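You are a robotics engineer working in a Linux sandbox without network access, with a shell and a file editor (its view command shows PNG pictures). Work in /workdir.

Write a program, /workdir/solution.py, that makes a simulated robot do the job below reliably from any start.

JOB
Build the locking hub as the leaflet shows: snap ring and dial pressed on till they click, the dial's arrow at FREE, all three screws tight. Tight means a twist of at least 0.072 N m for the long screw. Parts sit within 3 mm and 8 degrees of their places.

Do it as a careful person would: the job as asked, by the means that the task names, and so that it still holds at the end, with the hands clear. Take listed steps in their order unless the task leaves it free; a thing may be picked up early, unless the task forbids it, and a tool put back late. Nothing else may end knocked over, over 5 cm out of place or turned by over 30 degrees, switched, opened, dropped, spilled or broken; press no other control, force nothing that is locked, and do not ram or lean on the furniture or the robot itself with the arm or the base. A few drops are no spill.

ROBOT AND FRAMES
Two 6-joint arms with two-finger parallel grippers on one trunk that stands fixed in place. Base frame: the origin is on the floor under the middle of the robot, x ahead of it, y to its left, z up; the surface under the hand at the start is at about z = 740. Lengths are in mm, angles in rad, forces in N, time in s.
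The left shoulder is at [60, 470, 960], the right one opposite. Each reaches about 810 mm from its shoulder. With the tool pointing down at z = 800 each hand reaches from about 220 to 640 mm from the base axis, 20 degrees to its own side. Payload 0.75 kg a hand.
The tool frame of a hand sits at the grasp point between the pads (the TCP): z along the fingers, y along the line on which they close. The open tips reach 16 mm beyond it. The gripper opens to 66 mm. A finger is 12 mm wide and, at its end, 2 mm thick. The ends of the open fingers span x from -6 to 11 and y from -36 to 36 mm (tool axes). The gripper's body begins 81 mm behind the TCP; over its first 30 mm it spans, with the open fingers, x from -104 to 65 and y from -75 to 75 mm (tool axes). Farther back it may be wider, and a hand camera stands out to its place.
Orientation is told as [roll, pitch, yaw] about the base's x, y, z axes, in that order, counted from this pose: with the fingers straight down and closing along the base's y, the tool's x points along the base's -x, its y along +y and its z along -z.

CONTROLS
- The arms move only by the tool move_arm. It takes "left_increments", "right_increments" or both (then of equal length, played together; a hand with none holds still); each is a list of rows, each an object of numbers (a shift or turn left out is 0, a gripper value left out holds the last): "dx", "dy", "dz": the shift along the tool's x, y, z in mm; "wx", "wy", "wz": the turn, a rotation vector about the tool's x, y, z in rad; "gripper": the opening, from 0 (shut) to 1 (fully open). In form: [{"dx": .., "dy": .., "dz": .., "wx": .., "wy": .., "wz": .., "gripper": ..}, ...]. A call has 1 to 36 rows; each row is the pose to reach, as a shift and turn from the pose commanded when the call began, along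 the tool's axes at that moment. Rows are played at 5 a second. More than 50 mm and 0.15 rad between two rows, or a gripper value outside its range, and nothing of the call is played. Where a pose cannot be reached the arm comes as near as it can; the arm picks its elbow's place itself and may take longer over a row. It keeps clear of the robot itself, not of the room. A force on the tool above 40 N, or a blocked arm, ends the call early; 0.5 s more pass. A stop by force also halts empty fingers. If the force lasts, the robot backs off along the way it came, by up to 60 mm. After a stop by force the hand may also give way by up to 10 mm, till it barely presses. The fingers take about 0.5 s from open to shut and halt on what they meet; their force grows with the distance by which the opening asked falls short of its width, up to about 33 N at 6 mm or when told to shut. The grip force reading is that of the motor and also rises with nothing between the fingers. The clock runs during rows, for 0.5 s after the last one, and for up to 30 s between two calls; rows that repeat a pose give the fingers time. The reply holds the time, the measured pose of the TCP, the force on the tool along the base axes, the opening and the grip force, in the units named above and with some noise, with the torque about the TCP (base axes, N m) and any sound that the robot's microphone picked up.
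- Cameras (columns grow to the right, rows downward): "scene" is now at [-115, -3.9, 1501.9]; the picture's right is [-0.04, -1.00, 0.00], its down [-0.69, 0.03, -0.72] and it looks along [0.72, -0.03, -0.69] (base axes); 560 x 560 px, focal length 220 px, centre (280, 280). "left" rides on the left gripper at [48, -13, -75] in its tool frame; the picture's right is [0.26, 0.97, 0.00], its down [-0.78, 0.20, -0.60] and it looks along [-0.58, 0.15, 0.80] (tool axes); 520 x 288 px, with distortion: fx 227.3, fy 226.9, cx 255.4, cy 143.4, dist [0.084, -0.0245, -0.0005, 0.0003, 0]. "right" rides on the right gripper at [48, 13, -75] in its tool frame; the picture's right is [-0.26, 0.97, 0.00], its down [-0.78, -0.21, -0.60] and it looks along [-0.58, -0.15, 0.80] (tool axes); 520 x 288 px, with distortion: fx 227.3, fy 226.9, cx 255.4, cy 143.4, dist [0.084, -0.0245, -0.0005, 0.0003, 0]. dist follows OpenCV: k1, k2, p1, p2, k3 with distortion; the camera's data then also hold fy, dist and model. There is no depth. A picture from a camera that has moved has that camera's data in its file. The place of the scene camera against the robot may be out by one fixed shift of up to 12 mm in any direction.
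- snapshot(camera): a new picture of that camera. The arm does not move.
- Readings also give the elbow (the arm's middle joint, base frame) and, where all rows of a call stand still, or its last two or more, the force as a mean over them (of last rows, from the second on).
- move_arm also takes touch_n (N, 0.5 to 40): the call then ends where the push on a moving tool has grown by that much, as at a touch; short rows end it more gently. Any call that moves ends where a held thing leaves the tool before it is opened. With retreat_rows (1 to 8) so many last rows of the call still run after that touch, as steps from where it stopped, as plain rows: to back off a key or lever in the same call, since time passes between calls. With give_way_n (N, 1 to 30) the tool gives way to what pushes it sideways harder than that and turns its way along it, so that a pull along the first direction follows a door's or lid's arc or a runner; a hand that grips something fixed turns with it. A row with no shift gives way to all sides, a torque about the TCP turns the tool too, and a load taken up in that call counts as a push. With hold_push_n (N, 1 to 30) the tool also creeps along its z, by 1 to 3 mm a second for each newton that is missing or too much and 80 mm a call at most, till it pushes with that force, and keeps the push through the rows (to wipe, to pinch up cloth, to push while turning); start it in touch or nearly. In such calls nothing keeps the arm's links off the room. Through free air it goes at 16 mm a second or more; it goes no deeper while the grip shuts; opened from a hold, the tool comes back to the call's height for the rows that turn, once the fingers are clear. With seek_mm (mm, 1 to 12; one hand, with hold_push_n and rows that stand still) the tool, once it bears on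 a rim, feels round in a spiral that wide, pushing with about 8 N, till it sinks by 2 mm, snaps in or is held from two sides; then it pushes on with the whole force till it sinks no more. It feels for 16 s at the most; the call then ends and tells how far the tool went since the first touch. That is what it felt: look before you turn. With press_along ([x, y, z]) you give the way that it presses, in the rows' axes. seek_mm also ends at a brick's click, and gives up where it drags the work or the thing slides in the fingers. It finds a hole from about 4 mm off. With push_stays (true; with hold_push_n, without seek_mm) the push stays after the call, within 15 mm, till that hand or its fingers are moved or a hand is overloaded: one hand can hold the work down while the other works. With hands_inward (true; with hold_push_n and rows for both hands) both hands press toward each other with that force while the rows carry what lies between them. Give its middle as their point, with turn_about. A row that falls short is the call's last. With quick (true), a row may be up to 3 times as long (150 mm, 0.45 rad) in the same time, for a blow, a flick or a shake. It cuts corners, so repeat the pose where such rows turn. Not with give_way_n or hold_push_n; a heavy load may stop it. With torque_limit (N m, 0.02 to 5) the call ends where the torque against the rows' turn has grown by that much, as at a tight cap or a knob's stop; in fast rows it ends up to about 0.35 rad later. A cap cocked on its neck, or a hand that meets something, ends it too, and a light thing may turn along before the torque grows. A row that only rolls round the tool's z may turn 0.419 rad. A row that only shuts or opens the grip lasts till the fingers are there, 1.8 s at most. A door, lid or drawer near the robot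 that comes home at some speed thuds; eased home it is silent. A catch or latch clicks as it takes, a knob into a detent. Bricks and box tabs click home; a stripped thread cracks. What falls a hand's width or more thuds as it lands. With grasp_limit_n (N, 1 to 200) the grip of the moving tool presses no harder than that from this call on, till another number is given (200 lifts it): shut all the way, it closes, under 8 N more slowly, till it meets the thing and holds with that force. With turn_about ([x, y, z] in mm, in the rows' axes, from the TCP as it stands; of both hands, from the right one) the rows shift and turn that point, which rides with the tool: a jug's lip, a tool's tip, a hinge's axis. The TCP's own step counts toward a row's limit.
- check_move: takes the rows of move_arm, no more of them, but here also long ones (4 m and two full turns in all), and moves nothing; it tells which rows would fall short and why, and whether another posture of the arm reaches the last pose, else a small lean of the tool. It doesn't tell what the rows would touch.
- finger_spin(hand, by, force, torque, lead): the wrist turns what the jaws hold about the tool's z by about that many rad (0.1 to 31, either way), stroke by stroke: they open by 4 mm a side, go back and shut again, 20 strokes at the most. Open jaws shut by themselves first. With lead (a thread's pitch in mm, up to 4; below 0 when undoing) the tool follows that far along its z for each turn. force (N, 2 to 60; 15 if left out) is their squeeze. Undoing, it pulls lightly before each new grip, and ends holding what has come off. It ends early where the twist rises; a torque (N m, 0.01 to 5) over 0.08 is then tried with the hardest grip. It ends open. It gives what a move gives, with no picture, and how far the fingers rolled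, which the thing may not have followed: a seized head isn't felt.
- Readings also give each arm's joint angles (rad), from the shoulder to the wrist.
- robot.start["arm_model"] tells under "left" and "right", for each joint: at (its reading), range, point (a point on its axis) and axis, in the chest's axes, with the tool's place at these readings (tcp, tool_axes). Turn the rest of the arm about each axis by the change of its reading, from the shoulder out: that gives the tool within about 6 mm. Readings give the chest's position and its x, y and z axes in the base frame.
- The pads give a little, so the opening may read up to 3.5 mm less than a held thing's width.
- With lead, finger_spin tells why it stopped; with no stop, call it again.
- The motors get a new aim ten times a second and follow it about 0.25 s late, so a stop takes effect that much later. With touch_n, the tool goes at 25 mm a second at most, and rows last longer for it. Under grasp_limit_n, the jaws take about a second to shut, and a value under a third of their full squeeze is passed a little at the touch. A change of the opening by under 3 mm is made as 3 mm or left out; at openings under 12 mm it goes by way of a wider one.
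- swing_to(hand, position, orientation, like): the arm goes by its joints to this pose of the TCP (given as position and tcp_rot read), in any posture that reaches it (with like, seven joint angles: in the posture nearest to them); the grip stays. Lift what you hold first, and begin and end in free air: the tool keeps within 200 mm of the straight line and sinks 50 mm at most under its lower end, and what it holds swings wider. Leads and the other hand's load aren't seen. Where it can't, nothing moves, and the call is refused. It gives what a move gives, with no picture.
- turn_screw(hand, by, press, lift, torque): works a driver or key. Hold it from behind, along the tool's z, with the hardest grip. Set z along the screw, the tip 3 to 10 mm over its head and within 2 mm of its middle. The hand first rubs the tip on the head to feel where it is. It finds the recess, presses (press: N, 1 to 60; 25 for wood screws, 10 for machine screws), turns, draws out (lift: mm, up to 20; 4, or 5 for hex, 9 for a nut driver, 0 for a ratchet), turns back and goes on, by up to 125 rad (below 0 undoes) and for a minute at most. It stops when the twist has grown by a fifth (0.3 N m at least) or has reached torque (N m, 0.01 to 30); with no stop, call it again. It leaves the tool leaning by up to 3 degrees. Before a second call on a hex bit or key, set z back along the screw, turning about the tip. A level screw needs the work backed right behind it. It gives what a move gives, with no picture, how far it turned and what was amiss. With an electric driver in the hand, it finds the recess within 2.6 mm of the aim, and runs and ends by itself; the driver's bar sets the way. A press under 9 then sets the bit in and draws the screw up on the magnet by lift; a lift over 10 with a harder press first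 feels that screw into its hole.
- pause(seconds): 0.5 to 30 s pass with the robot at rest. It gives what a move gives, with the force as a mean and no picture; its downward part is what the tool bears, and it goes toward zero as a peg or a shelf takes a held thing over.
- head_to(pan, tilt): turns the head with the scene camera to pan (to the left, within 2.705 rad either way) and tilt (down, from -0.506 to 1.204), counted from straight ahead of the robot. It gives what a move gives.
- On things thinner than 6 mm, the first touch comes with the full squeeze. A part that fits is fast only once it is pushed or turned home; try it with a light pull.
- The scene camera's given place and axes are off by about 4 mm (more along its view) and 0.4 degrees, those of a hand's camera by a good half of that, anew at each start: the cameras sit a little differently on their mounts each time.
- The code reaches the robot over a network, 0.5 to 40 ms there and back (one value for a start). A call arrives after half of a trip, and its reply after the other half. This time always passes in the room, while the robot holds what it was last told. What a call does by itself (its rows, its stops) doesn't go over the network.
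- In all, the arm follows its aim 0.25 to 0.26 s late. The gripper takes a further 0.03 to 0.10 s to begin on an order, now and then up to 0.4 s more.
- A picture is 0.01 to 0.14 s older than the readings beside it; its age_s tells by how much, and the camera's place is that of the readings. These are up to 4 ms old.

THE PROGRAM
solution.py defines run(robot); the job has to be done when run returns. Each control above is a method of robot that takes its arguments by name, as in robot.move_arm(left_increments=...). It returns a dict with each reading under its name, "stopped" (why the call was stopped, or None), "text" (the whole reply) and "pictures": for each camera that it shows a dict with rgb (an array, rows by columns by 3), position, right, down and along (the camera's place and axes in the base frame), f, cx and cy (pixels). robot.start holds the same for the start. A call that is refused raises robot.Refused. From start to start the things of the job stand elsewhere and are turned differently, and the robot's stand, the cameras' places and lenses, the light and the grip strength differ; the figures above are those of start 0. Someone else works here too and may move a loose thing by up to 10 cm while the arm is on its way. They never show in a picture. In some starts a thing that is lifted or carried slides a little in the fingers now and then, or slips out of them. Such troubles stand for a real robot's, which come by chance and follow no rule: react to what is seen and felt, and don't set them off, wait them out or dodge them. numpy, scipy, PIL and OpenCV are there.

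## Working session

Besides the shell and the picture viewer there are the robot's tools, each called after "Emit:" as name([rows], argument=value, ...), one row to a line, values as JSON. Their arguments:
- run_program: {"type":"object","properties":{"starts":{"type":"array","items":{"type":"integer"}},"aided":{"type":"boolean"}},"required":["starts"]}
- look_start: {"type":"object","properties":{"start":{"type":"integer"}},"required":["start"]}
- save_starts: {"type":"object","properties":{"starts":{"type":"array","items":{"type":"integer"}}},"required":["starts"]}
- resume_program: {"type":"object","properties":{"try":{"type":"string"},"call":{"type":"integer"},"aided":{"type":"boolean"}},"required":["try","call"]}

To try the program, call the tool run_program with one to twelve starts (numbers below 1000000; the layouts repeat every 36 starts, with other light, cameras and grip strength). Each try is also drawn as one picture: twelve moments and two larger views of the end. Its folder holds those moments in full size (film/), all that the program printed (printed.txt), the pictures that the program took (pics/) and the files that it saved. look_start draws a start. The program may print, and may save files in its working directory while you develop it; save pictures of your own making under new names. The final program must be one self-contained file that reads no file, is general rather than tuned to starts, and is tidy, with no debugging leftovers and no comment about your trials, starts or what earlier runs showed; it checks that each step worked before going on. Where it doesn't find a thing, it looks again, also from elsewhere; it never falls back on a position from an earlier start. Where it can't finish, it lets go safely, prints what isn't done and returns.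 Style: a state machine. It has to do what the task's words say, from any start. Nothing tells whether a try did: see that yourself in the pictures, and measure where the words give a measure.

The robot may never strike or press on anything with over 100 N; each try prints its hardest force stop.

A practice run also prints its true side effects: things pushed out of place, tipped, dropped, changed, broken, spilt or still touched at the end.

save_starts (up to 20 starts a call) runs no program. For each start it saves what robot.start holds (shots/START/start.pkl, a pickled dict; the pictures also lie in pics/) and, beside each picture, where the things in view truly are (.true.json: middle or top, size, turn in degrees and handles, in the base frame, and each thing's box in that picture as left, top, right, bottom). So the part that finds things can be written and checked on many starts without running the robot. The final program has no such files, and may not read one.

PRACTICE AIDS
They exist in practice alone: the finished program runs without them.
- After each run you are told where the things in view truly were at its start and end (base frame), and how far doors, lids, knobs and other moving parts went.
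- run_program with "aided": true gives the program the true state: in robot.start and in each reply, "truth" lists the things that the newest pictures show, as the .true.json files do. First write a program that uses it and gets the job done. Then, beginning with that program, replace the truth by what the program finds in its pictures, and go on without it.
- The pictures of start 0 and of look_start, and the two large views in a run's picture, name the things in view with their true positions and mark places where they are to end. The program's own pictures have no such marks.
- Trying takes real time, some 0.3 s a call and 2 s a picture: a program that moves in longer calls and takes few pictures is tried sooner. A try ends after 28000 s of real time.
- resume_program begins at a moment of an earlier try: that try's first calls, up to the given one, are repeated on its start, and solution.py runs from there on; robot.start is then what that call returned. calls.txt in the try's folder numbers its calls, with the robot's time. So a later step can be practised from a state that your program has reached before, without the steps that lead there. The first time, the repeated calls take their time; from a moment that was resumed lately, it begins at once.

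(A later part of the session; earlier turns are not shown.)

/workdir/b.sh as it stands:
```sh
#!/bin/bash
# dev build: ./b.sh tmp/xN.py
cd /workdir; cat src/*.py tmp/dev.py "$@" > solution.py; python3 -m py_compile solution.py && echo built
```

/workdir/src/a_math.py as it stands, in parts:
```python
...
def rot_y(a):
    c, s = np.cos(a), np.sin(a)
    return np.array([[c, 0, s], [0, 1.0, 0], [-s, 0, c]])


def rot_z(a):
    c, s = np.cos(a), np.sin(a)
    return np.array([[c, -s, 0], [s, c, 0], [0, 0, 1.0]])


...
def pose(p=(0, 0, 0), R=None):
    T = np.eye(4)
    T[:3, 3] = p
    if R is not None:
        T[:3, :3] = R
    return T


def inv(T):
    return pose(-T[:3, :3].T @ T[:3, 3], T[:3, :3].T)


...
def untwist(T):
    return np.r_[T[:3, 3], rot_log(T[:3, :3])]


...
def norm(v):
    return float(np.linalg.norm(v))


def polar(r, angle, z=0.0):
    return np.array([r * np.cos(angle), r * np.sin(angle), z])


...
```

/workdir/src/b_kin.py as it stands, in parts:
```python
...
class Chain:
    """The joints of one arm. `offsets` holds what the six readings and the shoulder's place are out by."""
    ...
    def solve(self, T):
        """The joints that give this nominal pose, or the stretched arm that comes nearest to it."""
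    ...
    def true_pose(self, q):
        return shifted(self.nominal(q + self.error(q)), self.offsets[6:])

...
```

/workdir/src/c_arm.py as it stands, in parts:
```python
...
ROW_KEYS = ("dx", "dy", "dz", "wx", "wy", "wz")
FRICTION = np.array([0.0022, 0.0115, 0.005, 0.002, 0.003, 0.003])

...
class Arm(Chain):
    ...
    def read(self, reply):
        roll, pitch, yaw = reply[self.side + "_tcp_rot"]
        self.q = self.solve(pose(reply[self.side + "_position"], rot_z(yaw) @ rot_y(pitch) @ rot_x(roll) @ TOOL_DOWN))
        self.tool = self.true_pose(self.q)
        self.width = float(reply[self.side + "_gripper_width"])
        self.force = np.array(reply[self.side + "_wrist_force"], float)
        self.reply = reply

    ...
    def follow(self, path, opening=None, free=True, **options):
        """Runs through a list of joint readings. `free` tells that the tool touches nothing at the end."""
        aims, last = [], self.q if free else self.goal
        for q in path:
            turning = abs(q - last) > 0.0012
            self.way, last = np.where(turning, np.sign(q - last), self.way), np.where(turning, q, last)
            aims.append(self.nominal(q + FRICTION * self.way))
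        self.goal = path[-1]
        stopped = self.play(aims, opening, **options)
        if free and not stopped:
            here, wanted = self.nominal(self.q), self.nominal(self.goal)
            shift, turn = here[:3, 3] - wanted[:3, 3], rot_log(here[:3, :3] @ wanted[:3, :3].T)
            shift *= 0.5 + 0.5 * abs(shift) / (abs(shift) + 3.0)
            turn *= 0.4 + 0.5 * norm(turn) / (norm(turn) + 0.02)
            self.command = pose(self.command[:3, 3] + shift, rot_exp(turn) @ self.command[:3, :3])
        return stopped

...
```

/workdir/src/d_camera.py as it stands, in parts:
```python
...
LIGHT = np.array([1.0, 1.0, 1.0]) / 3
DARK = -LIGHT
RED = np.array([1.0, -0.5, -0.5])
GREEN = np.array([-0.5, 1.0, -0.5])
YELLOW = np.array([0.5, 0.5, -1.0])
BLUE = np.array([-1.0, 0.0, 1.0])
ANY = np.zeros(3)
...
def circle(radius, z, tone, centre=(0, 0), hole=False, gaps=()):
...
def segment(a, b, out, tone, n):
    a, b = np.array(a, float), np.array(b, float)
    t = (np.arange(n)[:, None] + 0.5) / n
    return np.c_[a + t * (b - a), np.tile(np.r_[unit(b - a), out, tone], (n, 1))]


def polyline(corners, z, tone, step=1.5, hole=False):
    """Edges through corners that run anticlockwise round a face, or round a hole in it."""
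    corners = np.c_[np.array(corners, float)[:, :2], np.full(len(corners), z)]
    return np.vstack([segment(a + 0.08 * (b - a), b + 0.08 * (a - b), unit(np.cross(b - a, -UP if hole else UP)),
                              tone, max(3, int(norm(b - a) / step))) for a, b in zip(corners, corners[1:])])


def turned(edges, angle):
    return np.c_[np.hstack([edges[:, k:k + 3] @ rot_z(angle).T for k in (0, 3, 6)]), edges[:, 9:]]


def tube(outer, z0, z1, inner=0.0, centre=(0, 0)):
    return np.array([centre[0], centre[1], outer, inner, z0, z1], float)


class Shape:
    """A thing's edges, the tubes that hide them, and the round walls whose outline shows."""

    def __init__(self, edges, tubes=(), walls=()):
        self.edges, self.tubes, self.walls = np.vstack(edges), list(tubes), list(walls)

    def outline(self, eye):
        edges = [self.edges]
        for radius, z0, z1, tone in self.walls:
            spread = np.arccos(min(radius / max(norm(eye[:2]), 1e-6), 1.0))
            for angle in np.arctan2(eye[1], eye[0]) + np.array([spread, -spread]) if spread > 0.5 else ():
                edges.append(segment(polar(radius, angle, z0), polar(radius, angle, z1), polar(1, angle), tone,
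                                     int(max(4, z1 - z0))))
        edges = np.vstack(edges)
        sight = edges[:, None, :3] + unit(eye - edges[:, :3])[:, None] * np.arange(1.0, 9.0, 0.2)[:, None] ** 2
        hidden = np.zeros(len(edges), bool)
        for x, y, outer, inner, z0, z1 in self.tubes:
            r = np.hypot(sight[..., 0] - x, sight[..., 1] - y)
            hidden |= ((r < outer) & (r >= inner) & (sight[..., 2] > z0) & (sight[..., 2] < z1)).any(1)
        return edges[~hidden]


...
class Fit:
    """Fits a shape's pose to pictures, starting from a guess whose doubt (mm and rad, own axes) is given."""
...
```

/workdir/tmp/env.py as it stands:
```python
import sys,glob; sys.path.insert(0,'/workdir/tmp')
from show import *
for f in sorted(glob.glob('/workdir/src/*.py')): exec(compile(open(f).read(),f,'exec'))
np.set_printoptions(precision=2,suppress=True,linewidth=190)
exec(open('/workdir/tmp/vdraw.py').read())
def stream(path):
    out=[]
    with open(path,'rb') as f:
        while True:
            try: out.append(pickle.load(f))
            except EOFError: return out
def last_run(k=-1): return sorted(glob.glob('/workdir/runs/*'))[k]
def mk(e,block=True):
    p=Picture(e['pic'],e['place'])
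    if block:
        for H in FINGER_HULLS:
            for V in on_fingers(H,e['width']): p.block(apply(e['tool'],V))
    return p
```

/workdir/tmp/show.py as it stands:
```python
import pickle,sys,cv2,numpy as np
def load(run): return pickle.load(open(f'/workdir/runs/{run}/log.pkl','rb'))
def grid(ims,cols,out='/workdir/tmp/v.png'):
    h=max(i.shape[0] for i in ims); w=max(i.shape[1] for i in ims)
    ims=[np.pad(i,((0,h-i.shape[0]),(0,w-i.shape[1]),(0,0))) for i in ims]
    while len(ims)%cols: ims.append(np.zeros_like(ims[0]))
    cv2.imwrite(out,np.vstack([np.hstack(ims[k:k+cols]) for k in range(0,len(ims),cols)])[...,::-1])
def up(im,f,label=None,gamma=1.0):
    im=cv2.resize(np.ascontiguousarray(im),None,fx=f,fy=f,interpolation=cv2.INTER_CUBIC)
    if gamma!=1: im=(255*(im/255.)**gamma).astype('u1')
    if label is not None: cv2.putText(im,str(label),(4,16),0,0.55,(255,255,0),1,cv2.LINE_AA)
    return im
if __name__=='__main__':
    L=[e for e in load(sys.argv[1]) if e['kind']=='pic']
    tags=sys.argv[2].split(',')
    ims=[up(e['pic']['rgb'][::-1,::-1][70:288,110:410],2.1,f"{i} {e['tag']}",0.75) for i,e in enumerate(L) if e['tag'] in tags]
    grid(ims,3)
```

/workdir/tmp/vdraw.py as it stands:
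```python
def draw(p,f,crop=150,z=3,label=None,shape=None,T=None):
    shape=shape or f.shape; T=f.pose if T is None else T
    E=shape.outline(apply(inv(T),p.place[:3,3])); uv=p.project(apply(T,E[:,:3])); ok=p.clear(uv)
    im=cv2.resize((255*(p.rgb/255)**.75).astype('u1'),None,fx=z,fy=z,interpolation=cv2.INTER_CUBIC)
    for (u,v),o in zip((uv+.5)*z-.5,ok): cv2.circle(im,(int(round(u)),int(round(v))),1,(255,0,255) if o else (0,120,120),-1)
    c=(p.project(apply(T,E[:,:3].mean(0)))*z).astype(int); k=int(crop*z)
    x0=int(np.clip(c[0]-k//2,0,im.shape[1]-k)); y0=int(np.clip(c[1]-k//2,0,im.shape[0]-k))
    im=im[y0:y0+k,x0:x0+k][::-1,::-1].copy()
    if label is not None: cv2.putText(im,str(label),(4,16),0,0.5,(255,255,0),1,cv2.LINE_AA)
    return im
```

View /workdir/tmp/v.png

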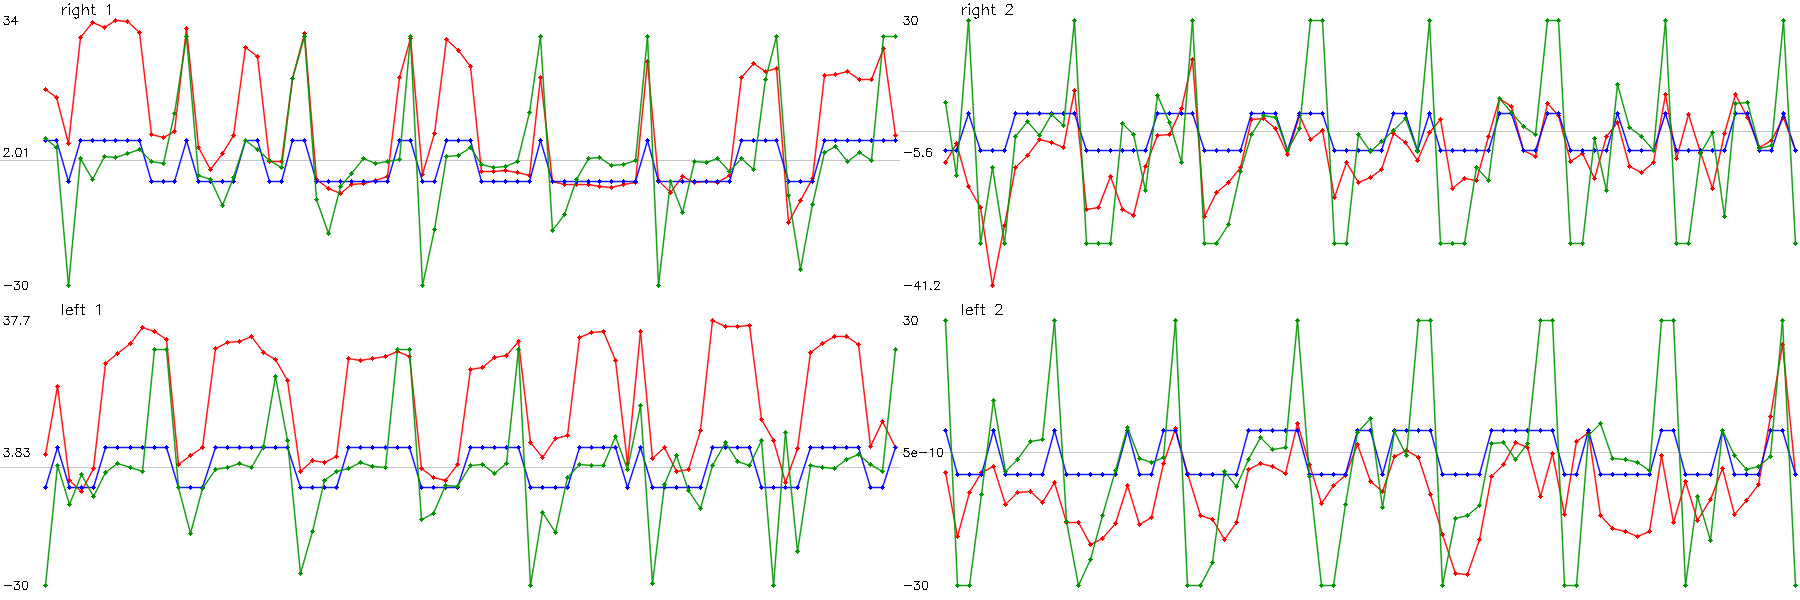

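```bash
cd /workdir
python3 - <<'E'
s=open('src/c_arm.py').read()
s=s.replace("FRICTION = np.array([0.0022, 0.0115, 0.005, 0.002, 0.003, 0.003])","FRICTION = np.array([0.0022, 0.014, 0.006, 0.002, 0.003, 0.003])\nREVERSAL = np.array([0.0008, 0.004, 0.002, 0.0015, 0.0015, 0.0015])")
s=s.replace("turning = abs(q - last) > 0.0012","turning = np.where(np.sign(q - last) == self.way, True, abs(q - last) > REVERSAL)")
open('src/c_arm.py','w').write(s)
s=open('src/d_camera.py').read()
i=s.index("class Shape:"); j=s.index("        edges = np.vstack(edges)\n        sight")
s=s[:i]+'''def silhouette(eye, radius, z0, z1, tone, ends=(True, True)):
    """The outline of an upright cylinder as seen from `eye`: its sides and, if wanted, its two ends."""
    toward, spread = np.arctan2(eye[1], eye[0]), np.arccos(min(radius / max(norm(eye[:2]), 1e-6), 1.0))
    edges = [segment(polar(radius, a, z0 + 1), polar(radius, a, z1 - 1), polar(1, a), tone, int(max(3, z1 - z0)))
             for a in (toward + spread, toward - spread) if spread > 0.4]
    for wanted, z, way in zip(ends, (z0, z1), (-1, 1)):
        rim = circle(radius - 0.25, z - 0.25 * way, tone)
        facing = ((eye - rim[:, :3]) * rim[:, 6:9]).sum(1) > 0
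        if wanted:
            edges.append(rim[facing != ((eye[2] - z) * way > 0)])
    return edges


class Shape:
    """A thing's edges, the tubes that hide them, and the cylinders whose outline shows."""

    def __init__(self, edges=(), tubes=(), cylinders=()):
        self.edges = np.vstack([np.zeros((0, 12)), *edges])
        self.tubes, self.cylinders = list(tubes), list(cylinders)

    def outline(self, eye):
        edges = [self.edges] + [e for cylinder in self.cylinders for e in silhouette(eye, *cylinder)]
'''+s[j:]
open('src/d_camera.py','w').write(s)
E
cat > src/e_shapes.py <<'E'


# ---------------------------------------------------------------- the parts of the hub
#
# A part's frame lies in the middle of its underside, with its axes as the base's once it is fitted.
# The base's frame lies in the middle of the flange's top.

FLANGE = 770.0
BOLT_CIRCLE = 37.5
SCREW_ANGLES = np.radians([0.0, 130.0, -130.0])
PIN_ANGLES = np.radians([45.0, -45.0])
SQUARE = np.array([[1, 1], [-1, 1], [-1, -1], [1, -1], [1, 1]])
SIDEWAYS = ((np.pi / 2, 0.2), (-np.pi / 2, 0.2))


def holes(radius, z, angles):
    return [circle(radius, z, LIGHT, polar(BOLT_CIRCLE, angle), hole=True) for angle in angles]


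def both_sides(edges):
    return [turned(edges, np.pi / 2), turned(edges, -np.pi / 2)]


def tab(inner, outer, half):
    return [(inner, -half), (outer, -half), (outer, half), (inner, half)]


PLATE_EDGES = [polyline(SQUARE * [58.2, 70.2], -23.0, ANY, step=4.0),
               *[circle(4.9, -18.3, LIGHT, corner * [46.3, 58.3]) for corner in SQUARE[:4]]]
FLANGE_EDGES = [circle(47.7, 0, ANY), *holes(2.8, 0, SCREW_ANGLES)]
BODY_EDGES = [circle(44.6, 34, LIGHT), circle(31.3, 34, LIGHT, hole=True, gaps=SIDEWAYS), *holes(3.2, 34, SCREW_ANGLES),
              *holes(4.45, 34, PIN_ANGLES), *both_sides(polyline(tab(32, 35.3, 4.4), 34, LIGHT, hole=True))]
COVER_EDGES = [circle(45.0, 20, ANY), circle(8.4, 20, ANY, hole=True), *holes(3.0, 20, SCREW_ANGLES),
               circle(3.2, 20, GREEN, (0, 30.6)), circle(3.2, 20, RED, (0, -30.6))]
ARROW = [(1.55, -12.2), (1.55, 7.7), (4.5, 7.7), (0, 20.1), (-4.5, 7.7), (-1.55, 7.7), (-1.55, -12.2), (1.55, -12.2)]

BASE = Shape([*PLATE_EDGES, *FLANGE_EDGES, *holes(4.3, 0, PIN_ANGLES), circle(7.0, 33, ANY)],
             [tube(47.4, -22, -0.3), tube(12, 0, 24), tube(8.5, 0, 29)])
PIN = Shape(cylinders=[(4.0, 0, 26, DARK)])
WASHER = Shape([circle(18.8, 4, YELLOW), circle(12.15, 4, LIGHT, hole=True)])
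GEAR = Shape([polyline([polar(12.3, k * np.pi / 3 + np.pi / 6) for k in range(7)], 20, LIGHT, hole=True)],
             cylinders=[(18.3, 0, 20, DARK)])
SNAP_RING = Shape([circle(13.7, 6, YELLOW), circle(9.0, 6, LIGHT, hole=True)])
SPRING = Shape([circle(21.5, 25, BLUE, hole=True)], cylinders=[(24.5, 0, 26, BLUE)])
BODY = Shape(BODY_EDGES)
CLUTCH = Shape([circle(29.05, 14, LIGHT, gaps=SIDEWAYS), *both_sides(polyline(tab(30, 33.3, 3.1), 14, LIGHT, 1.0))])
CAM = Shape([circle(26.9, 14, LIGHT), circle(6.5, 26, ANY)], [tube(6.8, 14, 25)], [(7.0, 14, 26, ANY, (False, False))])
COVER = Shape(COVER_EDGES)
SCREW = Shape(tubes=[tube(4.2, 59.5, 63.5)], cylinders=[(2.5, 42, 59, ANY, (False, False)), (4.5, 59, 64, ANY)])
DIAL = Shape([circle(26.2, 6.8, RED), polyline(ARROW, 25, LIGHT, 1.3)],
             [tube(6.5, 7, 24.5, centre=(0, y)) for y in range(-18, 19, 6)])
E
cat > tmp/d4.py <<'E'
exec(open('/workdir/tmp/env.py').read())
L=[e for e in load('007_start12') if e['kind']=='pic']
c=Chain('left'); c.offsets[:6]=np.array([-0.24,-1.07,0.23,0.86,1.22,-0.63])*.01
M=pose([-.11,-.15,2.16])@pickle.load(open('tmp/dims.pkl','rb'))[1]['left']
def pic(e):
    T=c.true_pose(c.solve(pose(*e['meas']))); return mk(dict(pic=e['pic'],place=T@M,tool=T,width=e['width']))
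ims=[]
for i,n,sh in ((35,'drive gear',GEAR),(50,'long screw',SCREW),(55,'dowel pin',PIN),(50,'return spring',SPRING)):
    P=[pic(e) for e in L[i:i+5]]; t=min([t for t in L[i]['truth'] if t['name']==n],key=lambda t:norm(np.array(t['centre'])-L[i+2]['meas'][0])); print(t)
    G=pose([*t['centre'][:2],t['foot_top_z'][0]])
    if sh is GEAR:
        F=[]
        for a in np.arange(0,6.28,.52):
            for y in (0,.35,.7):
                G=pose(t['centre'],rot_z(a)@rot_y(np.radians(t['tilt']))@rot_z(y))@pose([0,0,-10]); F.append(Fit(sh,P,G,[3,3,3,.2,.2,.3],(6,4,3,2)))
        f=max(F,key=lambda f:f.score); print(f.pose)
    else: f=Fit(sh,P,G,[3,3,1,.01,.01,.3],(6,4,3,2))
    print(n,f.score,untwist(inv(G)@f.pose))
    ims+=[draw(P[k],f,crop=75 if sh in(PIN,SCREW) else 112.5,z=6 if sh in(PIN,SCREW) else 4) for k in ((0,2,4) if sh is not SPRING else (0,1,3))]
grid(ims,4)
E
python3 tmp/d4.py
```

```text
{'name': 'drive gear', 'centre': [433.0, 78.0, 758.0], 'size': [38.0, 37.0, 20.0], 'yaw': 132.0, 'tilt': 33, 'foot_top_z': [737.0, 780.0]}
[[  0.84   0.47   0.25 429.7 ]
 [ -0.28   0.79  -0.55  84.56]
 [ -0.46   0.4    0.79 752.01]
 [  0.     0.     0.     1.  ]]
drive gear 0.5440697099846611 [ 4.33  4.74  3.03  0.53 -0.36 -0.89]
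{'name': 'long screw', 'centre': [523.0, 106.0, 784.0], 'size': [9.0, 9.0, 64.0], 'yaw': -105.0, 'tilt': 0, 'foot_top_z': [752.0, 816.0]}
long screw 0.7097333010531908 [-0.59  0.24  1.1   0.   -0.   -0.02]
{'name': 'dowel pin', 'centre': [474.0, 257.0, 753.0], 'size': [8.0, 8.0, 26.0], 'yaw': -101.0, 'tilt': 0, 'foot_top_z': [740.0, 766.0]}
dowel pin 0.885416116278938 [-1.08  0.39  0.89  0.01 -0.01  0.06]
{'name': 'return spring', 'centre': [561.0, 0.0, 753.0], 'size': [49.0, 49.0, 26.0], 'yaw': 172.0, 'tilt': 0, 'foot_top_z': [740.0, 766.0]}
return spring 0.6300538721195483 [-2.51 -1.04 -0.33  0.   -0.01 -0.03]
```

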